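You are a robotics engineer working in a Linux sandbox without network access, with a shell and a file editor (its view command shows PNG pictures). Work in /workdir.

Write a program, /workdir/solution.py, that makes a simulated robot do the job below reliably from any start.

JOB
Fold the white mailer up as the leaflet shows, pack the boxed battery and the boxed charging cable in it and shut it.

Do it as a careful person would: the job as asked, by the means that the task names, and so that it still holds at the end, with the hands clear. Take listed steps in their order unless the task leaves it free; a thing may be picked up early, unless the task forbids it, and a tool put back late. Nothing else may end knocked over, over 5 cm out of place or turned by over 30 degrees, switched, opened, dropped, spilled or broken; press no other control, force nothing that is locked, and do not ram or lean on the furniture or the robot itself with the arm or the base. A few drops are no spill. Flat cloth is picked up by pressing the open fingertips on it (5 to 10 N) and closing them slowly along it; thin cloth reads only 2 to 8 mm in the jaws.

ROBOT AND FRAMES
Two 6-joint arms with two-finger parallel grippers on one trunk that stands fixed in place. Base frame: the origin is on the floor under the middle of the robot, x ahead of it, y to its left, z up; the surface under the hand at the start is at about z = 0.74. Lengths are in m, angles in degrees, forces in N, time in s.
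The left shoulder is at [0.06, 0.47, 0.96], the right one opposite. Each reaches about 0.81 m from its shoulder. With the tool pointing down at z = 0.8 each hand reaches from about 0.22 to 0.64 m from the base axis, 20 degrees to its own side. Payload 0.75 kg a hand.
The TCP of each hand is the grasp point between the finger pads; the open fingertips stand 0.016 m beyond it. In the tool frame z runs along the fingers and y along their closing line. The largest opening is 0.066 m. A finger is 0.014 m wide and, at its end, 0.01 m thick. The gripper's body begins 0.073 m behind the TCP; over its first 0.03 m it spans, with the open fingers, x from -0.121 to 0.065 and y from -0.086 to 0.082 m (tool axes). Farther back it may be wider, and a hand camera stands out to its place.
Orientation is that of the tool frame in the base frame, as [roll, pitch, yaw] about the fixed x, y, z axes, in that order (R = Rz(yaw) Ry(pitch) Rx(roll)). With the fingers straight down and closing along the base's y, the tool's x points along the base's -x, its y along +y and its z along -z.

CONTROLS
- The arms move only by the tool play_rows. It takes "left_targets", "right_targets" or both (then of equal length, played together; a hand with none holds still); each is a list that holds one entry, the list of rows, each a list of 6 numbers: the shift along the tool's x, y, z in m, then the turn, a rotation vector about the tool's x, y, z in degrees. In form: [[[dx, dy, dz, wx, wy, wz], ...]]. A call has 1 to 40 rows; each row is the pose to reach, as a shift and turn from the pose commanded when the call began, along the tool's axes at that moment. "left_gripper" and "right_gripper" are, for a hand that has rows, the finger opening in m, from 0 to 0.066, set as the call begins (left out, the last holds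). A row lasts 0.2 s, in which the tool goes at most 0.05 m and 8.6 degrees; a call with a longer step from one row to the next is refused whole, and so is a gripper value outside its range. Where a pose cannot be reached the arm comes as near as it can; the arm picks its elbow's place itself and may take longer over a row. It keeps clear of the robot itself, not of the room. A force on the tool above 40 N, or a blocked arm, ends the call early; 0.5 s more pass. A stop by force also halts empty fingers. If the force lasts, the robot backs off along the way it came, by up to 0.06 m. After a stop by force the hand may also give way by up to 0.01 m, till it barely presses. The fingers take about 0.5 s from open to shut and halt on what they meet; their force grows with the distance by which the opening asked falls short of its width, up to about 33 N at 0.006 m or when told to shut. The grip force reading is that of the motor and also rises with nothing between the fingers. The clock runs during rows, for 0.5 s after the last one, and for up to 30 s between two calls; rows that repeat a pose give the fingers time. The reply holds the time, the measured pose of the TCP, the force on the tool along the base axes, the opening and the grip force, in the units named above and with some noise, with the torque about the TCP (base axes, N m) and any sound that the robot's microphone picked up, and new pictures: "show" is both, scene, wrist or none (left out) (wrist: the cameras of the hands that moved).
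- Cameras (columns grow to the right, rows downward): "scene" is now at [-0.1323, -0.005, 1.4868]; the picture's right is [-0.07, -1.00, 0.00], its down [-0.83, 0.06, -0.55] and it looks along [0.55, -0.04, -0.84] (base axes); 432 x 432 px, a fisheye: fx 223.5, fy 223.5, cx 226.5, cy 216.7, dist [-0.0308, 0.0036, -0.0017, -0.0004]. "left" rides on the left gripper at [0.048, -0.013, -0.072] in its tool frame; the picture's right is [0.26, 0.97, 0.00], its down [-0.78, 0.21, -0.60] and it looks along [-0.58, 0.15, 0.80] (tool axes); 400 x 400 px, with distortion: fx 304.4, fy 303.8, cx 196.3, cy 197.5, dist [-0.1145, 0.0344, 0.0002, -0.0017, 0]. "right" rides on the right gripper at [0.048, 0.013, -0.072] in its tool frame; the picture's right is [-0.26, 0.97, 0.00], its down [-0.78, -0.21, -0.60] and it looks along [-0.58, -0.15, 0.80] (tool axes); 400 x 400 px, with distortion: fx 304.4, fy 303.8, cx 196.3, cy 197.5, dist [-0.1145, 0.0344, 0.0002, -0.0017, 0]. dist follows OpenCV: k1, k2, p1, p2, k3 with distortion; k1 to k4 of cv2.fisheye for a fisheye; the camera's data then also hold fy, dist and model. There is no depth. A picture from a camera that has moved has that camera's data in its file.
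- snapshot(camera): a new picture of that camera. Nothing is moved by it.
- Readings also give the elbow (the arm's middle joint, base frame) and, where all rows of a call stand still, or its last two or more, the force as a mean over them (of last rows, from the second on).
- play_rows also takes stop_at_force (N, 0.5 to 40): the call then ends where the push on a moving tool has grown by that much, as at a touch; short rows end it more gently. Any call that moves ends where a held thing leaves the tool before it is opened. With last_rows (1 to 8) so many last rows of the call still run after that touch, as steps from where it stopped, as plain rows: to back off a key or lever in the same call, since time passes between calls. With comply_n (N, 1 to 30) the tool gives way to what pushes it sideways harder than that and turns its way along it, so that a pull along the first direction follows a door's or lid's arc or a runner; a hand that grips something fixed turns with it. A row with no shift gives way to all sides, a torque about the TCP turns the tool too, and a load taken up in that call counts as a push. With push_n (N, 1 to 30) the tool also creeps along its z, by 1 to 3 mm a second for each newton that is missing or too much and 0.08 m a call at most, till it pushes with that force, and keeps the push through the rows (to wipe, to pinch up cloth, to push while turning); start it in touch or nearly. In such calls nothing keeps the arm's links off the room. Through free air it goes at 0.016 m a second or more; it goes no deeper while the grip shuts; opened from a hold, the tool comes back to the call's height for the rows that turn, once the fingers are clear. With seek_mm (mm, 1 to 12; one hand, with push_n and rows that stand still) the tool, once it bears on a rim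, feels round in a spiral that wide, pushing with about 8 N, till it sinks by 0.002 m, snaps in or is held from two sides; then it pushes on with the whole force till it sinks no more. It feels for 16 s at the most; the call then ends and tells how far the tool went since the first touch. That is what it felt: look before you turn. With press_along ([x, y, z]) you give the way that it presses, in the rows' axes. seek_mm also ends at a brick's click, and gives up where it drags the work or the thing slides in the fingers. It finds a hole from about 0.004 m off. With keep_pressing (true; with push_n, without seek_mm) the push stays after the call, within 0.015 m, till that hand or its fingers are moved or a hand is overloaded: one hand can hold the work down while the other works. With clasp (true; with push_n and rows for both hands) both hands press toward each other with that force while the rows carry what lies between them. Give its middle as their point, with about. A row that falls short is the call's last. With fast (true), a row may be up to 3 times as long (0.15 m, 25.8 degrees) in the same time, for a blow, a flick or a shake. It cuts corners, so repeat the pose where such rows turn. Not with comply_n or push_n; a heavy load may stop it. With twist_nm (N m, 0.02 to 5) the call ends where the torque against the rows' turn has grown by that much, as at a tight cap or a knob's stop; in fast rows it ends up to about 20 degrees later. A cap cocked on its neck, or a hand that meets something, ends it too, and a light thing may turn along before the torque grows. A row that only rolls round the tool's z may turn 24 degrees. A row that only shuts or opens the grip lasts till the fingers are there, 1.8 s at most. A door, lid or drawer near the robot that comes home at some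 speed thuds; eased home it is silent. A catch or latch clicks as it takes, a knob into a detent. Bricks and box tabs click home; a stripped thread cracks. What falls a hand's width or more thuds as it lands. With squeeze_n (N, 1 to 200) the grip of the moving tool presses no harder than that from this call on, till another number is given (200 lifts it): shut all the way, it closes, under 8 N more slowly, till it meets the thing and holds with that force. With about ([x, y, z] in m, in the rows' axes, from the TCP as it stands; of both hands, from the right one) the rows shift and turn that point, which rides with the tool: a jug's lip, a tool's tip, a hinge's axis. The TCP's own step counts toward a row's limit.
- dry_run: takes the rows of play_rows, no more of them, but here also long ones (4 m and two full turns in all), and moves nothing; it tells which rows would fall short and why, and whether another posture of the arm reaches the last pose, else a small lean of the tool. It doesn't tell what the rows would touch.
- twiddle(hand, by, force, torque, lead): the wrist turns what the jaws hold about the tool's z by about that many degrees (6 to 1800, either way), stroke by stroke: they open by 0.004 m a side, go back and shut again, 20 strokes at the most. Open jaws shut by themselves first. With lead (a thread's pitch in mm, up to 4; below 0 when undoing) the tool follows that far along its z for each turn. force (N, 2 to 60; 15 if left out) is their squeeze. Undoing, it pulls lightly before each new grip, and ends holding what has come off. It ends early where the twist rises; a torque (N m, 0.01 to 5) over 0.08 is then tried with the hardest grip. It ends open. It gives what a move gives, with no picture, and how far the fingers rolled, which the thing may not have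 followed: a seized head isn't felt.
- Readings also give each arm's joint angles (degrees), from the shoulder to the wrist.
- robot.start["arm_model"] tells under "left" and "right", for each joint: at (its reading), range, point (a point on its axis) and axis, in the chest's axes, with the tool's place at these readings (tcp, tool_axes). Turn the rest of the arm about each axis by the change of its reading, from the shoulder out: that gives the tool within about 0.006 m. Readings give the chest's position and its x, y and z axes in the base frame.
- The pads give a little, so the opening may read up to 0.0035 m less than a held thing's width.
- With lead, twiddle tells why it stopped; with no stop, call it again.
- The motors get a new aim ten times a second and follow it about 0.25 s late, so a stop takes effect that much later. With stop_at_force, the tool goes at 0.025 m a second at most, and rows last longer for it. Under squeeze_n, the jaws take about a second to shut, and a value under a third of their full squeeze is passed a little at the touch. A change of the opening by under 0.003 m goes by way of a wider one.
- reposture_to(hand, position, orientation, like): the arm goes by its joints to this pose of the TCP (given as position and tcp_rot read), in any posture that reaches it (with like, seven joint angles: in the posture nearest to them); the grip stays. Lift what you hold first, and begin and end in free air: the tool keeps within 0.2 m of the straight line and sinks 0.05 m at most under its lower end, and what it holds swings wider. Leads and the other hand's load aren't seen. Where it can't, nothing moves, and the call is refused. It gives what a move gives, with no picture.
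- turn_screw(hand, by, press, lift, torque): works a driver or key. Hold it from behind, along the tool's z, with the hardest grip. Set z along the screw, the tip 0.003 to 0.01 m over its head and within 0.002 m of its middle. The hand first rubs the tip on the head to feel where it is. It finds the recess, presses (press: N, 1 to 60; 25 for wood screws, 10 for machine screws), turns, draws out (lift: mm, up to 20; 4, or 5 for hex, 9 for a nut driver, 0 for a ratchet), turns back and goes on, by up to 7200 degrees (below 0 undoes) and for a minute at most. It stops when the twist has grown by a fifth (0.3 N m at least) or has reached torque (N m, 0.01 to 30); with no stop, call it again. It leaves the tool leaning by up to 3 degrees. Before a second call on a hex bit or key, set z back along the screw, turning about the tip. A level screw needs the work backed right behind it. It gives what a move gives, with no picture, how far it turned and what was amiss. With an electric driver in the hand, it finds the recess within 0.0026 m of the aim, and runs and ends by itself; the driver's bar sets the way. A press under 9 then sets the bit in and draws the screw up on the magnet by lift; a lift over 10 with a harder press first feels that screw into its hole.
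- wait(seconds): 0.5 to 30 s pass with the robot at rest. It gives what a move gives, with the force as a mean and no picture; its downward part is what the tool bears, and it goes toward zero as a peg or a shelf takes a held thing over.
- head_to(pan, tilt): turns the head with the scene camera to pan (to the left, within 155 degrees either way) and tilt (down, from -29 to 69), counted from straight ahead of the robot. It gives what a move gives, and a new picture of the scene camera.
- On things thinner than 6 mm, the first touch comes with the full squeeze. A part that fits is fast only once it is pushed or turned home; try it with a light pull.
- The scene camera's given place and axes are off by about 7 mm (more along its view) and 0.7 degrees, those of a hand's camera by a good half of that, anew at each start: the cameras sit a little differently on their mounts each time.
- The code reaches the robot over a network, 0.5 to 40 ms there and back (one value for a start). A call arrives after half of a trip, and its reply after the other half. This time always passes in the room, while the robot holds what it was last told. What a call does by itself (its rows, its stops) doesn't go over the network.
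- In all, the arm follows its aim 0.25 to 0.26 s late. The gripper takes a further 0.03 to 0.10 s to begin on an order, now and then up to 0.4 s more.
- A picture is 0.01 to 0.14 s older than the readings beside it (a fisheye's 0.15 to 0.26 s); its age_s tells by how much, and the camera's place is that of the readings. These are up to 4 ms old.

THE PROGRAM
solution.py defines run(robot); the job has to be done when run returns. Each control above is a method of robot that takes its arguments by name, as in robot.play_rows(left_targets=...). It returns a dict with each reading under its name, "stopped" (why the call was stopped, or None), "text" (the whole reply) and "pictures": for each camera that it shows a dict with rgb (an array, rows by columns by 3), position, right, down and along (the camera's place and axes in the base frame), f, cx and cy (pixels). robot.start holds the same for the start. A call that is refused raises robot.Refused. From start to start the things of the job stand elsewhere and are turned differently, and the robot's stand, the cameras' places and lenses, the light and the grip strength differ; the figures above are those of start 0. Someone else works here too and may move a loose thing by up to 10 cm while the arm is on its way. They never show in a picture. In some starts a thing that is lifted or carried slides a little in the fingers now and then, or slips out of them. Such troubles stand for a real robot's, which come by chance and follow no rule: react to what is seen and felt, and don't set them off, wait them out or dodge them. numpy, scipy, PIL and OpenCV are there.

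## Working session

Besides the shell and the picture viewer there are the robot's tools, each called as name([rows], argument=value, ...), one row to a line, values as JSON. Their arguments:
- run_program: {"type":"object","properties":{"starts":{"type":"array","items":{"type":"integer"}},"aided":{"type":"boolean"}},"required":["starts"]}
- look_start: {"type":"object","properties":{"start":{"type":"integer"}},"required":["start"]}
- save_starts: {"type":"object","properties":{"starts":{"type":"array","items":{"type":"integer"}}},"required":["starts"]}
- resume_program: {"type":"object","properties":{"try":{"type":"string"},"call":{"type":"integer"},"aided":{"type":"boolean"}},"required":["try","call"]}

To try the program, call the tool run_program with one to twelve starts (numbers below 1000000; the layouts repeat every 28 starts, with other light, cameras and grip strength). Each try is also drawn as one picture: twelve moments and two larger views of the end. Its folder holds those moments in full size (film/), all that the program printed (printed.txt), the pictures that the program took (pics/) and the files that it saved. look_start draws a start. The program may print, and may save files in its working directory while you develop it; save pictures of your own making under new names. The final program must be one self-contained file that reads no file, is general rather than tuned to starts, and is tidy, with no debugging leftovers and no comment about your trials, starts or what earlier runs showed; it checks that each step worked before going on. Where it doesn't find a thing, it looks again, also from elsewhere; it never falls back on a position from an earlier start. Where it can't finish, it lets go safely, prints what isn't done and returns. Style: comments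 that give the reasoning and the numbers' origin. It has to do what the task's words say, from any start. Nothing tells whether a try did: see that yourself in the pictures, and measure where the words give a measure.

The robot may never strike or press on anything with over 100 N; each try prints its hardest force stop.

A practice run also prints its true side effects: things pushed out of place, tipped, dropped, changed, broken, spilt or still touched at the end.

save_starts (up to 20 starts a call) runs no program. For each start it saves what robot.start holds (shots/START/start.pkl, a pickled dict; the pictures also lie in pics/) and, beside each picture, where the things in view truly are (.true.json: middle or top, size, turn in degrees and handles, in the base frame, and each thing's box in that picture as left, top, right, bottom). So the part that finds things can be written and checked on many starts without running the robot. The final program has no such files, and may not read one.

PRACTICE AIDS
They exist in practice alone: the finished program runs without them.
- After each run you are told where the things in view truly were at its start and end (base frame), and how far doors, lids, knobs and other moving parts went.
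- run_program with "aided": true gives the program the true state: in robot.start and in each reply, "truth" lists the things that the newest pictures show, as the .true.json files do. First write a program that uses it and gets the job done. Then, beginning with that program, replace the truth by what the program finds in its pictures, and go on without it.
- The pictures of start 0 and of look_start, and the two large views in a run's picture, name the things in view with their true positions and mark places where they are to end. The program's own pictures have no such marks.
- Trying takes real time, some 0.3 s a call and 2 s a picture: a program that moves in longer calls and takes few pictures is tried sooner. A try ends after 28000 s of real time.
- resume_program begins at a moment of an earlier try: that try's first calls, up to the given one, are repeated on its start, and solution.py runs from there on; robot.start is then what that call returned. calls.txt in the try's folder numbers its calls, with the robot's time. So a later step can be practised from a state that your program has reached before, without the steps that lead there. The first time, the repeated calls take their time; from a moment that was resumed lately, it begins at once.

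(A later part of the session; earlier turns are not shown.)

```bash
cd /workdir; cat m/geo.py m/rig.py
```

```text
import re
from collections import namedtuple

import cv2
import numpy as np
from scipy.optimize import least_squares
from scipy.sparse.csgraph import dijkstra
from scipy.spatial import ConvexHull
from scipy.spatial.transform import Rotation

LEFT, RIGHT = -1, 1
HANDS = (LEFT, RIGHT)
NAME = {LEFT: 'left', RIGHT: 'right'}
TABLE = 740.0
X, Y, Z = np.eye(3)


def sin(a):
    return np.sin(np.radians(a))


def cos(a):
    return np.cos(np.radians(a))


def unit(v):
    return np.asarray(v, float) / np.linalg.norm(v)


def turn(vector):
    """Rotation matrix of a rotation vector in degrees."""
    return cv2.Rodrigues(np.radians(np.asarray(vector, float)))[0]


def turn_of(R):
    return np.degrees(Rotation.from_matrix(R).as_rotvec())


def pose(p=(0, 0, 0), R=np.eye(3)):
    T = np.eye(4)
    T[:3, :3], T[:3, 3] = R, p
    return T


def inv(T):
    return pose(-T[:3, :3].T @ T[:3, 3], T[:3, :3].T)


def apply(T, P):
    return np.asarray(P, float) @ T[:3, :3].T + T[:3, 3]


def twist(x):
    return pose(x[:3], turn(x[3:]))


def between(A, B, t):
    return pose(A[:3, 3] + (B[:3, 3] - A[:3, 3]) * t, A[:3, :3] @ turn(turn_of(A[:3, :3].T @ B[:3, :3]) * t))


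def gap(A, B):
    c = (np.trace(A[:3, :3].T @ B[:3, :3]) - 1) / 2
    return np.linalg.norm(A[:3, 3] - B[:3, 3]), np.degrees(np.arccos(np.clip(c, -1, 1)))


def shifted(T, d):
    return pose(T[:3, 3] + d, T[:3, :3])


def wrap(a, period=360):
    return (a + period / 2) % period - period / 2


# ---------------------------------------------------------------- arms
UPPER_ARM, FOREARM, HAND, TCP = np.array([60., 0, 300]), 300., 216., pose([0, 0, -16])
DOWN = np.diag([-1., 1, -1])


def shoulder(h):
    return np.array([60., -470 * h, 960])


def links(h, q):
    R = turn(Z * h * q[0]) @ turn(Y * q[1])
    elbow = shoulder(h) + R @ UPPER_ARM
    R = R @ turn(Y * q[2])
    wrist = elbow + R[:, 2] * FOREARM
    R = R @ turn(Z * h * q[3]) @ turn(Y * q[4]) @ turn(Z * h * q[5])
    return elbow, wrist, pose(wrist + R[:, 2] * HAND, R)


def fk(h, q):
    return links(h, q)[2]


def ik(h, T):
    w = T[:3, 3] - T[:3, 2] * HAND - shoulder(h)
    upper, kink = np.linalg.norm(UPPER_ARM), np.arctan2(UPPER_ARM[0], UPPER_ARM[2])
    bend = np.arccos(np.clip((w @ w - upper ** 2 - FOREARM ** 2) / (2 * upper * FOREARM), -1, 1))
    waist = np.degrees(np.arctan2(w[1], w[0]))
    lift = np.degrees(np.arctan2(np.hypot(w[0], w[1]), w[2]) - kink
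                      - np.arctan2(FOREARM * np.sin(bend), upper + FOREARM * np.cos(bend)))
    elbow = np.degrees(bend + kink)
    M = (turn(Z * waist) @ turn(Y * (lift + elbow))).T @ T[:3, :3]
    roll, pitch, spin = np.degrees([np.arctan2(M[1, 2], M[0, 2]), np.arccos(np.clip(M[2, 2], -1, 1)),
                                    np.arctan2(M[2, 1], -M[2, 0])])
    return np.array([h * waist, lift, elbow, h * roll, pitch, h * spin])


def joint_room(q):
    """Degrees left to the nearest joint limit, to the stretched elbow and to the straight wrist."""
    return min(68 - q[1], q[2] - 18, 165 - q[2], 165 - abs(q[3]), q[4] - 12, 123 - q[4], 172 - abs(q[5]))


def tilt(h, side, back, spin):
    """Orientation of hand h in the mailer's frame, the left one being the right one's mirror image.
    Upright, its bulky camera housing points to azimuth spin (0: own side, 90: lid); then the
    hand leans by `side` degrees to its own side and by `back` degrees toward the lid."""
    return turn([-back, h * side, 0]) @ turn(Z * (spin if h == RIGHT else 180 - spin)) @ DOWN


class Solid:
    """A convex part of the gripper."""

    def __init__(self, corners):
        self.corners = np.array(corners, float)
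        self.planes = np.unique(ConvexHull(self.corners).equations.round(6), axis=0)

    @classmethod
    def block(cls, xs, ys, depths):
        return cls([(x, y, -d) for x in xs for y in ys for d in depths])

    def distance(self, P):
        return (P @ self.planes[:, :3].T + self.planes[:, 3]).max(1)


def finger_solid(sections):
    return Solid([(s * half, y, -depth) for depth, half, thick in sections for s in (-1, 1) for y in (0, thick)])


FINGERTIP = Solid.block((-7, 7), (0, 10), (0, 20))
FINGER = finger_solid([(20, 12, 10), (64, 28, 29), (86, 28, 38)])
BODY = [Solid.block((-30, 30), (-84, 84), (88, 119)),
        Solid.block((-121, 0), (-23, 23), (97, 152)),
        Solid.block((0, 65), (-27, 27), (77, 110)),
        Solid.block((-33, 33), (-40, 40), (119, 240))]


def hand_distance(T, opening, P):
    """Distances of the points P from the fingertips, the rest of the fingers and the body of a hand at T."""
    L = apply(inv(T), P)
    F = np.c_[L[:, 0], abs(L[:, 1]) - opening / 2, L[:, 2]]
    return FINGERTIP.distance(F), FINGER.distance(F), np.min([b.distance(L) for b in BODY], 0)


def solid_points(solid):
    c = solid.corners
    pairs = [(a, b) for i, a in enumerate(c) for b in c[:i]]
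    return np.unique(np.round([a + (b - a) * t for a, b in pairs for t in (0, .25, .5, .75, 1)]), axis=0)


FINGER_POINTS = np.r_[FINGERTIP.corners, solid_points(FINGER)[::3], FINGER.corners]
BODY_POINTS = np.concatenate([solid_points(b) for b in BODY])


def hand_points(T, opening):
    F = FINGER_POINTS + Y * opening / 2
    return apply(T, np.r_[F, F * [1, -1, 1]]), apply(T, BODY_POINTS)


# ---------------------------------------------------------------- mailer
CARD = 1.8


def mirrored(half):
    return half + [(-x, y) for x, y in half[::-1]]


def make_panels():
    """name: (parent, point on the hinge, direction away from the hinge, outline in the flat blank)"""
    panels = {
        'floor': (None, (0, 0), (0, 1), mirrored([(90.7, -53.6), (90.7, 53.6)])),
        'front': ('floor', (0, -53.6), (0, -1),
                  mirrored([(4, -101.4), (9.5, -106), (11, -111.6), (88.4, -111.6), (88.4, -53.6)])),
        'back': ('floor', (0, 53.6), (0, 1), mirrored([(88.4, 53.6), (88.4, 111.6)])),
        'lid': ('back', (0, 111.6), (0, 1), mirrored([(82.3, 111.6), (82.3, 215.5)])),
        'tuck': ('lid', (0, 215.5), (0, 1),
                 mirrored([(79.3, 215.5), (79.3, 248.5), (77.8, 256), (73.5, 262.7), (67, 267), (59.3, 268.5)]))}
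    ear = [(88.4, 55.6), (137, 58.5), (137, 94.8), (112.5, 108.8), (88.4, 110.3)]
    for s in HANDS:
        for name, parent, x0, outline in (
                ('front ear', 'front', 88.4, [(x, -y) for x, y in ear]),
                ('back ear', 'back', 88.4, ear),
                ('wing', 'lid', 82.3, [(82.3, 113), (100, 119.5), (108, 126), (117, 136.5), (131.3, 158),
                                       (131.3, 195), (82.3, 212.5)]),
                ('outer', 'floor', 90.7, [(90.7, -54.8), (148.8, -54.8), (148.8, 54.8), (90.7, 54.8)]),
                ('top', ('outer', s), 148.8, [(148.8, -51.8), (153.6, -51.8), (153.6, 51.8), (148.8, 51.8)]),
                ('inner', ('top', s), 153.6, [(x, y) for y, x in mirrored(
                    [(51.8, 153.6), (48.8, 210), (38, 210), (38, 211.5), (19, 211.5), (19, 210)])])):
            panels[name, s] = (parent, (s * x0, 0), (s, 0), [(s * x, y) for x, y in outline])
    return {name: (parent, np.r_[at, CARD / 2], np.r_[away, 0.], np.array([(x, y, CARD / 2) for x, y in outline]))
            for name, (parent, at, away, outline) in panels.items()}


def spread(outline, step):
    """Points along an outline and on a grid inside it."""
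    rim = [a + (b - a) * t for a, b in zip(outline, np.roll(outline, -1, 0))
           for t in np.linspace(0, 1, int(np.linalg.norm(b - a) / step * 1.5) + 1, endpoint=False)]
    low, high = outline.min(0), outline.max(0)
    grid = [(x, y, low[2]) for x in np.arange(low[0] + step, high[0], step) for y in np.arange(low[1] + step, high[1], step)
            if cv2.pointPolygonTest(outline[:, :2].astype(np.float32), (x, y), False) > 0]
    return np.array(rim + grid)


PANELS = make_panels()
PANEL_POINTS = {name: spread(panel[3], 11) for name, panel in PANELS.items()}


def frames(folds):
    """Where each panel of the flat blank has gone at these fold angles."""
    out = {}
    for name, (parent, at, away, _) in PANELS.items():
        R = turn(np.cross(away, Z) * folds.get(name, 0))
        out[name] = out[parent] @ pose(at - R @ at, R) if parent else np.eye(4)
    return out


def mailer_pose(place):
    return pose([place[0], place[1], TABLE], turn(Z * place[2]))


def on_panel(folds, name, x, y):
    """A point of a panel's outside, given in the flat blank, and the panel's inward normal."""
    T = frames(folds)[name]
    return apply(T, [x, y, 0]), T[:3, 2]


def tip_reach(R, direction, opening=0):
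    """How far the fingertips stand out from their middle in a direction."""
    d = R.T @ direction
    return 7 * abs(d[0]) + (10 + opening / 2) * abs(d[1])


def pushing(folds, name, x, y, R):
    """Pose in which the shut fingertips touch a panel's outside about this point."""
    p, n = on_panel(folds, name, x, y)
    return pose(p - n * tip_reach(R, n), R)


# ---------------------------------------------------------------- motion
class Failed(Exception):
    """A step did not work out."""


STIFFNESS = np.radians([80, 130, 220, 20, 50, 10]) * 1000
PARK = {h: pose([300, -400 * h, 985], DOWN) for h in HANDS}
WIDEST = 66


def droop(h, q):
    """How far each joint sags under the arm's weight and how far its friction holds it back, in degrees."""
    upper, fore = sin(q[1] + 11.3), sin(q[1] + q[2])
    hand = fore * cos(q[4]) + cos(q[1] + q[2]) * sin(q[4]) * cos(q[3])
    sag = np.array([0, 1.03 * upper + .8 * fore + .17 * hand, .37 * fore, -.48 * fore * sin(q[4]) * sin(q[3]), 0, 0])
    return sag, np.array([.15, .58, .33, .12, .26, .2]) + [0, .41, .3, .26, 0, 0] * abs(sag)


def jacobian(h, q):
    tip = fk(h, q)[:3, 3]
    return np.array([fk(h, q + 0.01 * e)[:3, 3] - tip for e in np.eye(6)]).T / np.radians(0.01)


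class Arm:
    def __init__(self, h):
        self.h = h
        self.zero, self.mount = np.zeros(6), np.zeros(6)
        self.opening = WIDEST

    def adopt(self, command, q):
        self.command, self.q, self.pulled, self.force = command, q, q, np.zeros(3)
        sag, friction = droop(self.h, q)
        self.lag = np.clip((ik(self.h, command) + sag - q) / friction, -1, 1)

    def aim(self):
        return fk(self.h, self.q + self.zero)

    def spare(self, T):
        return joint_room(ik(self.h, T) - self.zero)

    def joints(self, T):
        if self.spare(T) < 0:
            say('unreachable', ik(self.h, T), T[:3, 3])
            raise Failed(f'the {NAME[self.h]} hand cannot reach a pose')
        return ik(self.h, T) - self.zero

    def command_for(self, q, force):
        pulled = q + (jacobian(self.h, q).T @ force / STIFFNESS if force.any() else 0)
        self.lag = np.clip(self.lag + (pulled - self.pulled) / 0.1, -1, 1)
        self.q, self.pulled, self.force = q, pulled, force
        sag, friction = droop(self.h, q)
        return fk(self.h, pulled - sag + friction * self.lag)


class Rig:
    def __init__(self, robot):
        self.robot, self.last = robot, robot.start
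        self.arm = {h: Arm(h) for h in HANDS}
        self.clicks = 0

    def call(self, name, **args):
        try:
            reply = getattr(self.robot, name)(**args)
        except self.robot.Refused as refusal:
            raise Failed(str(refusal))
        note_call(self, name, reply)
        if 'left_position' in reply:
            self.last = reply
        self.clicks += ''.join(re.findall('heard:.*', reply['text'])).count('click')
        return reply

    def read_pose(self, h):
        R = Rotation.from_euler('xyz', self.last[NAME[h] + '_tcp_rot'], degrees=True).as_matrix()
        return pose(np.array(self.last[NAME[h] + '_position']) * 1000, R) @ inv(TCP)

    def read_joints(self, h):
        return ik(h, self.read_pose(h))

    def tip(self, h):
        return fk(h, self.read_joints(h) + self.arm[h].zero)

    def width(self, h):
        return self.last[NAME[h] + '_gripper_width'] * 1000

    def reposture(self, h, T):
        tcp = T @ TCP
        self.call('reposture_to', hand=NAME[h], position=(tcp[:3, 3] / 1000).tolist(), like=list(self.last[NAME[h] + '_joint angles']),
                  orientation=Rotation.from_matrix(tcp[:3, :3]).as_euler('xyz', degrees=True).tolist())
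        self.arm[h].adopt(T, self.read_joints(h))

    def resync(self, h):
        arm = self.arm[h]
        arm.pulled, arm.lag = self.read_joints(h), np.zeros(6)
        self.reposture(h, arm.command_for(arm.pulled, np.zeros(3)))

    def play(self, paths, rest=1, grip=None, **options):
        """paths: for each hand a list of (joints, force), one entry per row."""
        count, first = max(map(len, paths.values())) + rest, 0
        check_hands(self, paths, grip)
        while first < count:
            args, last = dict(options), min(count, first + 40)
            states = {h: [dict(vars(self.arm[h]))] for h in HANDS}
            for h, path in paths.items():
                arm = self.arm[h]
                origin, rows = inv(arm.command @ TCP), []
                for i in range(first, last):
                    T = arm.command_for(*path[min(i, len(path) - 1)])
                    shift, angle = gap(arm.command @ TCP, T @ TCP)
                    arm.command = between(arm.command, T, 1 / max(1, shift / 46, angle / 8.3))
                    step = origin @ arm.command @ TCP
                    rows.append(np.r_[step[:3, 3] / 1000, turn_of(step[:3, :3])].tolist())
                    states[h].append(dict(vars(arm)))
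                args[NAME[h] + '_targets'] = [rows]
                if grip and h in grip and first == 0:
                    args[NAME[h] + '_gripper'] = grip[h] / 1000
            reply = self.call('play_rows', **args)
            if reply['stopped']:
                row = re.search(r'row (\d+)', reply['stopped'])
                row, harmless = int(row[1]) if row else last - first, 'left the tool' in reply['stopped']
                for h in HANDS:
                    state = states[h][int(np.clip(row if harmless else row - 4, 0, len(states[h]) - 1))]
                    self.reposture(h, state['command'])
                    vars(self.arm[h]).update(state)
                last = first + row
            for h in grip or ():
                self.arm[h].opening = grip[h]
            if reply['stopped'] and not harmless:
                raise Failed(reply['stopped'])
            first = last
        return reply

    def move(self, targets, step=12, push=None, **options):
        """Straight lines through the poses given for each hand, `step` mm a row."""
        targets = {h: [T] if np.ndim(T) == 2 else T for h, T in targets.items()}
        at = {h: self.arm[h].aim() for h in targets}
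        force = {h: np.array((push or {}).get(h, self.arm[h].force), float) for h in targets}
        paths = {h: [] for h in targets}
        for k in range(max(map(len, targets.values()))):
            to = {h: poses[min(k, len(poses) - 1)] for h, poses in targets.items()}
            shift, angle = np.max([gap(at[h], to[h]) for h in targets], 0)
            rows = int(np.ceil(max(shift / step, angle / 5.5, 0.5) - 0.01))
            for h in targets:
                paths[h] += [(self.arm[h].joints(between(at[h], to[h], (i + 1) / rows)), force[h]) for i in range(rows)]
            at = to
        return self.play(paths, **options)

    def swing(self, routes, **options):
        """Through the joint positions given for each hand, evenly in the joints."""
        paths = {}
        for h, route in routes.items():
            paths[h] = []
            for a, b in zip([self.arm[h].q] + route, route):
                poses = [fk(h, q) for q in np.linspace(a, b, 11)]
                shift, angle = 10 * np.max([gap(A, B) for A, B in zip(poses, poses[1:])], 0)
                rows = int(max(shift / 35, angle / 7)) + 1
                paths[h] += [(a + (b - a) * min(1, (i + 1) / (rows + 0.3)), np.zeros(3)) for i in range(rows + 1)]
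        reply = self.play(paths, **options)
        for h in routes:
            arm = self.arm[h]
            shift, angle = gap(self.tip(h), arm.aim())
            if shift > 4 or angle > 2:
                say('RESYNC', h, shift, angle)
                q = arm.q
                self.reposture(h, arm.command)
                reply = self.play({h: [(q, np.zeros(3))]}, **options)
        return reply

    def press(self, h, force):
        arm = self.arm[h]
        return self.play({h: [(arm.q, f) for f in np.linspace(arm.force, force, 5)[1:]]}, rest=0)

    def steady(self, h):
        self.press(h, -2 * Z)
        self.arm[h].lag = np.zeros(6)
        self.play({h: [(self.arm[h].q, self.arm[h].force)]}, rest=0)

    def grip(self, openings, rest=4, **options):
        return self.play({h: [(self.arm[h].q, self.arm[h].force)] for h in openings}, rest, openings, **options)

    def wait(self, seconds):
        return self.call('wait', seconds=seconds)

    def view(self, h):
        arm, picture = self.arm[h], self.call('snapshot', camera=NAME[h])['pictures'][NAME[h]]
        return View(picture, hand_camera(h, self.read_joints(h), arm.zero, arm.mount))
```

```bash
cd /workdir; cat m/eye.py m/job.py
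```

```text
# ---------------------------------------------------------------- cameras
def camera_in_hand(h):
    return TCP @ pose([48, 13 * h, -72], turn(Z * (90 + 14.8 * h)) @ turn(X * -36.55))


def hand_camera(h, q, zero, mount):
    return fk(h, q + zero) @ camera_in_hand(h) @ twist(mount)


def looking(h, eye, at, spin):
    """Pose of the hand that puts its camera at eye, with the point `at` in the picture's free upper part."""
    along = unit(np.array(at) - eye)
    right = unit(np.cross(along, [0.01, 0.02, 1]))
    R = np.c_[right, np.cross(along, right), along] @ turn(Z * spin) @ turn(X * -7)
    return pose(eye, R) @ inv(camera_in_hand(h))


class View:
    """A picture and the pose of the camera that took it."""

    def __init__(self, picture, camera=None):
        self.rgb = picture['rgb'].astype(np.float32)
        self.smooth = cv2.GaussianBlur(self.rgb, (0, 0), 0.8) + 1
        self.K = np.array([[picture['f'], 0, picture['cx']], [0, picture['fy'], picture['cy']], [0, 0, 1]])
        self.dist, self.fisheye = np.array(picture['dist'], float), picture['model'] == 'fisheye'
        if camera is None:
            u, _, v = np.linalg.svd(np.c_[picture['right'], picture['down'], picture['along']])
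            camera = pose(np.array(picture['position']) * 1000, u @ v)
        self.camera = camera

    def project(self, P, camera=None):
        x, y, z = np.moveaxis(apply(inv(self.camera if camera is None else camera), P), -1, 0)
        k = self.dist
        if self.fisheye:
            r = np.hypot(x, y) + 1e-9
            t = np.arctan2(r, z)
            scale = t * np.polyval(np.r_[k[3::-1], 1], t * t) / r
            u, v = x * scale, y * scale
        else:
            a, b = x / np.maximum(z, 0.1), y / np.maximum(z, 0.1)
            r2 = np.minimum(a * a + b * b, 2)
            scale = np.polyval([k[4], k[1], k[0], 1], r2)
            u = a * scale + 2 * k[2] * a * b + k[3] * (r2 + 2 * a * a)
            v = b * scale + 2 * k[3] * a * b + k[2] * (r2 + 2 * b * b)
        return np.stack([u, v], -1) * np.diag(self.K)[:2] + self.K[:2, 2]

    def from_above(self, xs, ys, z):
        gx, gy = np.meshgrid(xs, ys, indexing='ij')
        return sample(self.rgb, self.project(np.stack([gx, gy, np.full(gx.shape, z)], -1)))


def sample(image, uv):
    uv = np.asarray(uv, np.float32)
    grid = uv if uv.ndim == 3 else uv[None]
    return cv2.remap(image, grid[..., 0], grid[..., 1], cv2.INTER_LINEAR).reshape(uv.shape[:-1] + image.shape[2:])


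def rim_of(outline, step):
    return np.array([a + (b - a) * t for a, b in zip(outline, np.roll(outline, -1, 0))
                     for t in np.linspace(0, 1, int(np.linalg.norm(b - a) / step) + 1, endpoint=False)])


PANEL_RIMS = {name: rim_of(panel[3], 5) for name, panel in PANELS.items()}


def mailer_faces(view, T, folds):
    """The rim of each panel's face toward the camera."""
    faces = []
    for name, F in frames(folds).items():
        side = np.sign(apply(inv(T @ F), view.camera[:3, 3])[2])
        faces.append(apply(T @ F, PANEL_RIMS[name] + side * CARD / 2 * Z))
    return faces


def cover(view, faces, scale=1):
    mask = np.zeros(np.array(view.rgb.shape[:2]) * scale, np.uint8)
    for face in faces:
        cv2.fillPoly(mask, [np.round(((view.project(face) + 0.5) * scale - 0.5) * 16).astype(np.int32)], 1, shift=4)
    return mask


def silhouette(view, faces):
    """Which of the faces' rim points lie on the silhouette, and the outward normals there."""
    normals, straight = [], []
    for face in faces:
        uv = view.project(face)
        ahead, behind = np.roll(face, -1, 0) - face, face - np.roll(face, 1, 0)
        straight.append(np.linalg.norm(ahead - behind, axis=1) < 0.01)
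        along = np.roll(uv, -1, 0) - np.roll(uv, 1, 0)
        sense = np.sign(cv2.contourArea(uv.astype(np.float32), True))
        normals.append(sense * along[:, ::-1] * [1, -1] / (np.linalg.norm(along, axis=1)[:, None] + 1e-9))
    P, normal, mask = np.concatenate(faces), np.concatenate(normals), cover(view, faces, 3)
    uv = view.project(P)
    inner, near, far = (sample(mask, (uv + normal * d + 0.5) * 3 - 0.5) for d in (-3, 0.9, 4))
    seen = (uv > 4).all(1) & (uv < len(view.rgb) - 5).all(1) & (apply(inv(view.camera), P)[:, 2] > 30)
    keep = np.flatnonzero(np.concatenate(straight) & seen & (inner > near + far))
    return keep, normal[keep]


def trace(colour, uv, normal, reach):
    """How far along each normal the thing's colour ends; nan where it does not."""
    s = np.arange(-reach - 3, reach + 3.1, 0.5)
    score, inside, outside = np.moveaxis(sample(colour, uv[:, None] + normal[:, None] * s[:, None]), -1, 0)
    drop = score[:, 4:-8] - score[:, 8:-4]
    peak = (drop >= np.roll(drop, 1, 1)) & (drop >= np.roll(drop, -1, 1)) & (inside[:, :-12] > 0.5) & (outside[:, 12:] > 0.5)
    peak[:, [0, -1]] = False
    i, k = np.arange(len(uv)), np.clip((drop * peak).argmax(1), 1, drop.shape[1] - 2)
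    a, b, c = drop[i, k - 1], drop[i, k], drop[i, k + 1]
    return np.where(peak[i, k] & (b > 2), s[k + 6] + 0.25 * (a - c) / np.minimum(a - 2 * b + c, -1e-6), np.nan)


Fit = namedtuple('Fit', 'x doubt share index edge normal')


def fit_outline(view, colour, model, spread, reaches):
    """Finds the parameters x for which the faces model(x) show the silhouette in the picture."""
    spread = np.array(spread, float)
    x = np.zeros(len(spread))
    for reach in reaches:
        faces = model(x)
        index, normal = silhouette(view, faces)
        if len(index) < 8:
            return None
        uv = view.project(np.concatenate(faces)[index])
        offset = trace(colour, uv, normal, reach)
        found = ~np.isnan(offset)
        expected = (found | (sample(colour, uv - 3 * normal)[:, 1:].sum(1) * sample(colour, uv + 3 * normal)[:, 1:].sum(1) > 0.5)).sum()
        index, normal, uv, offset = index[found], normal[found], uv[found], offset[found]
        if len(index) < 8:
            return None
        slope = np.array([((view.project(np.concatenate(model(x + 0.01 * e))[index]) - uv) * normal).sum(1) * 100
                          for e in np.eye(len(x))]).T
        step, prior = np.zeros(len(x)), (2.5 / spread) ** 2
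        for scale in np.geomspace(reach, reach / 5, 8):
            weight = 1 / (1 + ((offset - slope @ step) / scale) ** 2)
            stiffness = slope.T * weight @ slope + np.diag(prior)
            step = np.linalg.solve(stiffness, slope.T * weight @ offset - prior * x)
        x = x + step
    good = abs(offset - slope @ step) < 1.5
    return Fit(x, 2.5 * np.sqrt(np.diag(np.linalg.inv(stiffness))), good.sum() / expected,
               index[good], (uv + normal * offset[:, None])[good], normal[good])


def card_colour(view, faces):
    """Per pixel: a score that is positive on card and negative on wood, whether it is card, whether it is wood."""
    red, _, blue = np.moveaxis(view.smooth, -1, 0)
    mask = cover(view, faces)
    around = cv2.dilate(mask, np.ones((61, 61))) > 0
    beside = around & (mask == 0)
    if beside.sum() < 500:
        return np.zeros_like(view.smooth)
    light = red / np.percentile(red[around], 95)
    lit = light > 0.3
    wood, card = np.percentile(np.where(lit, blue / red, 1)[beside], 15), np.percentile((blue / red)[around & lit], 85)
    score = blue - (wood + 0.02 + 0.12 * light) * red
    return np.dstack([score, lit & (score > 0) & (blue / red < card + 0.2), lit & (score < 0)]).astype(np.float32)


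def best_match(scores, cell, corner, kernels_at, yaws):
    best = (-np.inf, None)
    for yaw in yaws:
        match = sum(cv2.filter2D(np.float32(score), -1, np.float32(kernel), borderType=cv2.BORDER_CONSTANT)
                    for score, kernel in zip(scores, kernels_at(yaw)))
        i, j = np.unravel_index(match.argmax(), match.shape)
        if match[i, j] > best[0]:
            best = (match[i, j], np.array([corner[0] + i * cell, corner[1] + j * cell, yaw], float))
    return best


def stencil(outlines, yaw, cell, size):
    shape = np.zeros((2 * size + 1, 2 * size + 1), np.uint8)
    for outline in outlines:
        corners = apply(pose(R=turn(Z * yaw)), outline)[:, 1::-1] / cell + size
        cv2.fillPoly(shape, [np.round(corners * 16).astype(np.int32)], 1, shift=4)
    return shape


def card_map(view, xs, ys):
    """The table from above: 1 on white card, -1 on wood, 0 on anything else."""
    red, _, blue = np.moveaxis(view.from_above(xs, ys, TABLE) + 1, -1, 0)
    middle = np.outer((xs > 250) & (xs < 550), abs(ys) < 350)
    lit = red > 0.55 * np.percentile(red[middle], 70)
    wood, white = np.percentile((blue / red)[middle & lit], [25, 92])
    return np.clip((blue / red - (wood + white) / 2) / (white - wood) * 3, -1, 1) * lit * (blue / red < white + 0.2)


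def find_mailer(view, folds, near, yaws):
    cell, eye = 4, view.camera[:3, 3]
    xs, ys = np.arange(0, 850, cell), np.arange(-550, 550, cell)

    def kernel(yaw):
        faces = mailer_faces(view, mailer_pose([*near, yaw]), folds)
        shape = stencil([eye + (P - eye) * (TABLE - eye[2]) / (P[:, 2:] - eye[2]) - [*near, 0] for P in faces], 0, cell, 78)
        around, rim = cv2.dilate(shape, np.ones((11, 11))) - shape, shape - cv2.erode(shape, np.ones((11, 11)))
        return [(rim / rim.sum() + 0.5 * shape / shape.sum() - 1.5 * around / around.sum()) / 3]
    return best_match([card_map(view, xs, ys)], cell, (xs[0], ys[0]), kernel, yaws)


def table_edge(view):
    xs, ys = np.arange(170, 560, 2), np.arange(-340, 340, 4)
    wood = (card_map(view, xs, ys) < -0.5).mean(1)
    return xs[np.argmax(wood > 0.3)]


def fit_mailer(view, place, folds, guesses, reaches):
    """The mailer's place and fold angles in a picture: (place, folds, fit), or None."""
    def faces(at, angles):
        return mailer_faces(view, mailer_pose(at), angles)

    def refine(start):
        def state(x):
            return place + x[:3], {**start, **{name: start[name] + a for name, a in zip(loose, x[3:])}}
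        loose = [name for name, angle in start.items() if angle not in (0, 90) and not view.fisheye]
        fit = fit_outline(view, colour, lambda x: faces(*state(x)), [8, 8, 3] + [3] * len(loose), reaches)
        return fit and (*state(fit.x), fit)
    colour = card_colour(view, faces(place, folds))
    found = refine(folds)
    if guesses:
        vote, at = colour[..., 1] - colour[..., 2], found[0] if found and found[2].share > 0.5 else place
        other = refine(max(({**folds, **guess} for guess in guesses), key=lambda angles: (cover(view, faces(at, angles)) * vote).sum()))
        if not found or other and other[2].share > found[2].share + 0.02:
            return other
    return found


def balanced(image):
    red, green, blue = np.moveaxis(image, -1, 0)
    wood = (blue < 0.68 * red) & (red > green) & (red < 1.55 * green) & (red > 0.4 * np.percentile(red, 90))
    if wood.mean() < 0.02:
        return image
    return image * np.float32([1.24, 1, 0.7]) / np.median(image[wood] / green[wood, None], 0)


class Item:
    def __init__(self, name, size, hand):
        self.name, self.size, self.hand = name, np.array(size, float), hand
        self.place, self.level, self.taken, self.grasp, self.packed = None, 0, None, None, False
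        w, l, t = self.size * [0.5, 0.5, 1]
        self.corners = np.array([(x, y, z) for z in (0, t) for x, y in ((-w, -l), (w, -l), (w, l), (-w, l))])
        self.rims = [rim_of(self.corners[list(face)], 3) for face in
                     ((0, 1, 2, 3), (4, 5, 6, 7), (0, 1, 5, 4), (1, 2, 6, 5), (2, 3, 7, 6), (3, 0, 4, 7))]

    def faces(self, T=None):
        return [apply(mailer_pose(self.place) if T is None else T, rim) for rim in self.rims]

    def ink(self, image):
        red, green, blue = np.moveaxis(image, -1, 0)
        if self.name == 'battery':
            return green - np.maximum(1.08 * red, 1.05 * blue)
        return np.minimum(red - 1.95 * green + 0.8 * blue, red - 1.15 * np.maximum(green, blue))

    def colour(self, view):
        score, light = self.ink(balanced(view.smooth)), view.smooth.max(2)
        lit = light > 0.25 * np.percentile(view.smooth[..., 0], 80)
        return np.dstack([score, lit & (score > 0.04 * light), lit & (score < 0)]).astype(np.float32)

    def find(self, view, xs, ys, ruled_out=(), level=0):
        cell = xs[1] - xs[0]
        image = balanced(view.from_above(xs, ys, TABLE + level + self.size[2] * 0.75))
        for x, y, _ in ruled_out:
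            image[np.hypot(xs[:, None] - x, ys - y) < 45] = 0
        red, green, blue = np.moveaxis(image + 8, -1, 0)
        score = np.clip((self.ink(image + 8) / (image + 8).max(2) + 0.1) / 0.2, 0, 1)
        bluish = np.clip((blue / red - 1.1) / 0.2, 0, 1) * (blue > green)
        size = int(66 / cell)

        def kernel(yaw):
            label, box, margin, around = (stencil([self.corners[:4] * scale], yaw, cell, size)
                                          for scale in ([0.6, 0.25, 0], [1, 1, 0], [1.15, 1.1, 0], [1.55, 1.35, 0]))
            ink, beside = (box - label) / (box - label).sum(), (around - margin) / (around - margin).sum()
            return ink - (0.6 if view.fisheye else 1) * label / label.sum() - beside, -beside
        return best_match([score, bluish], cell, (xs[0], ys[0]), kernel, range(0, 180, 6))

    def measure(self, view, near):
        """Its place and the height of its underside over the table from a hand camera's picture, or None."""
        for level in sorted({self.level, 0}, reverse=True):
            score, place = self.find(view, near[0] + np.arange(-160, 160, 2.), near[1] + np.arange(-160, 160, 2.), level=level)
            fit = fit_outline(view, self.colour(view), lambda x: self.faces(shifted(mailer_pose(place + x[:3]), Z * (level + x[3]))),
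                              [6, 6, 6, 3], (16, 8, 4, 4))
            audit_item(self, view, score, place, fit)
            if fit and score > 0.15 and fit.share > 0.45 and max(fit.doubt[:3]) < 2 and abs(fit.x[3]) < 9:
                return place + fit.x[:3], level + fit.x[3]
        return None

    def slip(self, view, T):
        """How far it has shifted and turned in the fingers from the pose T, or None if it is not seen there."""
        fit = fit_outline(view, self.colour(view), lambda x: self.faces(T @ twist(x)), [1.5, 8, 4, 8, 2, 4], (40, 20, 10, 5))
        audit_held(self, view, T, fit)
        return fit.x if fit and fit.share > 0.4 else None


def survey_postures(h, place, count=6):
    rng, options = np.random.default_rng(3), []
    for _ in range(20000):
        at = apply(mailer_pose(place), [rng.uniform(-30, 100) * h, rng.uniform(-20, 120), 0])
        eye = at + rng.uniform([-150, -170, 200], [150, 170, 330])
        T = looking(h, eye, at, rng.uniform(0, 360))
        q = ik(h, T)
        if joint_room(q) > 6 and T[2, 3] > 850 and T[2, 2] < -0.55 and 250 < T[0, 3] < 500 and abs(q[3]) < 60 and eye[0] > 220:
            options.append(q)
        if len(options) == 60:
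            break
    options, chosen = np.array(options), options[:1]
    while len(chosen) < count:
        apart = np.min([np.linalg.norm((options - q) * [3, 2, 2, 2, 2, 1], axis=1) for q in chosen], 0)
        chosen.append(options[apart.argmax()])
    return sorted(chosen, key=lambda q: q[5])


def blank_edges(view, place, reaches):
    """Points of the flat blank's outline, where the picture shows them and the outline's normals there."""
    T = mailer_pose(place)
    faces = mailer_faces(view, T, {})

    def model(x):
        return [apply(view.camera @ twist(x) @ inv(view.camera), face) for face in faces]
    fit = fit_outline(view, card_colour(view, faces), model, [10, 10, 10, 3, 3, 3], reaches)
    if fit and fit.share > 0.65 and len(fit.index) > 40:
        return apply(inv(T), np.concatenate(faces))[fit.index], fit.edge, fit.normal
    return None


def calibrate(rig, place):
    shots = []
    for h in HANDS:
        for q in survey_postures(h, place):
            shots.append((h, View(rig.swing({h: [q]}, show='wrist')['pictures'][NAME[h]]), rig.read_joints(h)))
        rig.swing({h: [ik(h, PARK[h])]})
    spread, x = np.tile([1.5] * 6 + [3, 3, 5, 0.4, 0.4, 0.4], 2), np.zeros(27)

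    def camera(x, h, q):
        return hand_camera(h, q, *x[:24].reshape(2, 2, 6)[HANDS.index(h)])

    def errors(x):
        return np.concatenate([x[:24] / spread * 1.5] + [
            ((view.project(apply(mailer_pose(place + x[24:]), P), camera(x, h, q)) - edge) * normal).sum(1)
            for h, view, q, (P, edge, normal) in good])
    for reaches in ((40, 30, 20, 10, 5, 3), (20, 10, 5, 3)):
        good = []
        for h, view, q in shots:
            view.camera = camera(x, h, q)
            edges = blank_edges(view, place + x[24:], reaches)
            good += [(h, view, q, edges)] if edges else []
        if not good:
            return None
        fit = least_squares(errors, x, loss='soft_l1', f_scale=0.7)
        x = fit.x
        say('calibrated', len(good), np.median(abs(fit.fun)).round(2), place + x[24:])
    if min(sum(shot[0] == h for shot in good) for h in HANDS) < 4 or np.median(abs(fit.fun)) > 0.7:
        return None
    for h, (zero, mount) in zip(HANDS, x[:24].reshape(2, 2, 6)):
        rig.arm[h].zero, rig.arm[h].mount = zero, mount
    return place + x[24:]


# ---------------------------------------------------------------- the job
HEAD_TILT = 56
PLATFORM = 172, 826


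class Job:
    def __init__(self, robot):
        self.rig = Rig(robot)
        self.place, self.home, self.folds = None, None, dict.fromkeys(PANELS, 0)
        self.items = [Item('battery', (52, 84, 16), RIGHT), Item('cable', (46, 80, 18), LEFT)]
        self.scene_error = np.eye(4)

    def world(self, T):
        return mailer_pose(self.place) @ np.array(T)

    def where(self, h):
        return inv(mailer_pose(self.place)) @ self.rig.tip(h)

    def aim(self, h):
        return inv(mailer_pose(self.place)) @ self.rig.arm[h].aim()

    def move(self, targets, **options):
        return self.rig.move({h: self.world(T) for h, T in targets.items()}, **options)

    def cloud(self):
        F = frames(self.folds)
        return np.concatenate([apply(mailer_pose(self.place) @ F[name], P) for name, P in PANEL_POINTS.items()])

    def clearance(self, h, q, opening, cloud=None):
        """The hand's room to the other hand, the robot's platform, the leaflet and its joint limits.
        With a cloud of points, also to these and of the fingers to the table."""
        T = fk(h, q + self.rig.arm[h].zero)
        fingers, body = hand_points(T, opening)
        P, told = np.r_[fingers, body], apply(fk(h, q), BODY_POINTS)
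        other = np.concatenate(hand_points(self.rig.arm[-h].aim(), self.rig.arm[-h].opening))
        room = min(np.min(hand_distance(T, opening, other)) - 3, body[:, 2].min() - TABLE - 10,
                   2 * (np.hypot(*np.maximum(told[:, ::2] - PLATFORM, 0).T).min() - 15),
                   (630 + 0.3 * np.clip(P[:, 2] - TABLE, 0, None) - P[:, 0]).min(), 10 * joint_room(q) + 20)
        return room if cloud is None else min(room, np.min(hand_distance(T, opening, cloud)), fingers[:, 2].min() - TABLE)

    def room(self, h, T, opening, cloud=None):
        return self.clearance(h, ik(h, T) - self.rig.arm[h].zero, opening, cloud)

    def travel(self, h, T, opening=None, **options):
        """Through free air to a pose in the base frame."""
        arm = self.rig.arm[h]
        opening = arm.opening if opening is None else opening
        cloud = np.concatenate([self.cloud()] + [item.faces()[1] for item in self.items if item.place is not None])
        if opening < arm.opening:
            self.rig.grip({h: opening}, rest=1)
        start, goal = arm.q, arm.joints(T)
        ends = [self.clearance(h, q, arm.opening, cloud) for q in (start, goal)]

        def free(a, b):
            for q in np.linspace(a, b, int(abs(b - a).max() / 3) + 3)[1:]:
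                tip = fk(h, q)
                need = min(25, *(room - 3 + 0.15 * gap(tip, fk(h, end))[0] for room, end in zip(ends, (start, goal))))
                if self.clearance(h, q, arm.opening, cloud) < need:
                    return False
            return True

        def backed(T):
            poses = [shifted(T, d * way) for d in (40, 90, 150) for way in (-T[:3, 2], Z, unit(Z - h * Y), -h * Y)]
            return [q for q in (ik(h, P) - arm.zero for P in poses) if joint_room(q) > 0]
        nodes = np.array([start, goal] + backed(arm.aim()) + backed(T)
                         + [ik(h, PARK[h]) * [1, 1, 1, 1, 1, 0] + [0, 0, 0, 0, 0, a] for a in (-140, -45, 50, 140)])
        cost, checked = abs((nodes[:, None] - nodes) * [3, 3, 3, 1, 1, 0.7]).max(2) + 10, set()
        while True:
            length, before = dijkstra(cost, indices=0, return_predecessors=True)
            if np.isinf(length[1]):
                raise Failed(f'no free way for the {NAME[h]} hand')
            route = [1]
            while route[0]:
                route.insert(0, before[route[0]])
            for a, b in zip(route, route[1:]):
                if (a, b) not in checked and not free(nodes[a], nodes[b]):
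                    cost[a, b] = cost[b, a] = np.inf
                    break
                checked.add((a, b))
            else:
                break
        reply = self.rig.swing({h: list(nodes[route[1:]])}, **options)
        if opening > arm.opening:
            self.rig.grip({h: opening}, rest=1)
        return reply

    def approach(self, h, T, opening, way=Z * 25):
        self.travel(h, self.world(shifted(T, way)), opening)

    def hold(self, h, x, y, lean, opening=0, force=12):
        R = tilt(h, *lean)
        T = pose([h * x, y, CARD + tip_reach(R, Z, opening)], R)
        self.approach(h, T, opening)
        self.move({h: [shifted(T, Z * 8), shifted(T, Z * 3), T]}, step=8, rest=0)
        self.rig.press(h, -force * Z)

    def let_go(self, h, way=Z * 25):
        self.rig.press(h, 0 * Z)
        self.move({h: shifted(self.aim(h), way)})

    def park(self, *hands):
        for h in hands:
            if gap(self.rig.arm[h].aim(), PARK[h])[0] > 1:
                self.travel(h, PARK[h])

    def scene(self):
        view = View(self.rig.call('snapshot', camera='scene')['pictures']['scene'])
        view.camera = self.scene_error @ view.camera
        return view

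    def scenes(self):
        """Pictures of the head's camera: straight ahead and, for as long as more are asked for, turned aside."""
        yield self.scene()
        for pan in (20, -20):
            self.rig.call('head_to', pan=pan, tilt=50)
            view = self.scene()
            self.rig.call('head_to', pan=0, tilt=HEAD_TILT)
            yield view

    def sight(self, guesses=()):
        """Finds the mailer anywhere on the table with the head's camera."""
        near, yaws = ((350, 0), range(-180, 180, 3)) if self.place is None else (self.place[:2], self.place[2] + np.arange(-45, 46, 3))
        for view in self.scenes():
            for guess in [{}, *guesses[::len(guesses) // 5 + 1]]:
                folds = {**self.folds, **guess}
                score, place = find_mailer(view, folds, near, yaws)
                found = fit_mailer(view, place, folds, [], (5, 3, 2))
                say('sight', round(score, 2), found and (found[0], round(found[2].share, 2)))
                if found and score > 0.35 and found[2].share > 0.6:
                    self.place, self.folds = found[:2]
                    return
        raise Failed('the mailer is not to be seen')

    def look(self, h, guesses=()):
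        """Measures the mailer's place and its folds with hand h's camera and returns the picture."""
        expected = self.place
        for attempt, (x, y, z, spin) in enumerate([(130, -40, 185, 150), (150, -20, 215, 165)] * 2):
            if attempt == 2:
                self.sight(guesses)
                if any(abs(self.place - expected) > [20, 20, 10]):
                    raise Failed('the mailer has been moved')
            self.travel(h, self.world(pose([h * x, y, z], tilt(h, 0, 0, spin))), WIDEST)
            view = self.rig.view(h)
            found = fit_mailer(view, self.place, self.folds, guesses, (24, 12, 6, 3))
            found = audit_look(self, h, view, guesses, found)
            if found and found[2].share > 0.55 and max(found[2].doubt[:3]) < 2:
                self.place, self.folds = found[:2]
                return view
        raise Failed('the mailer does not look as it should')
```

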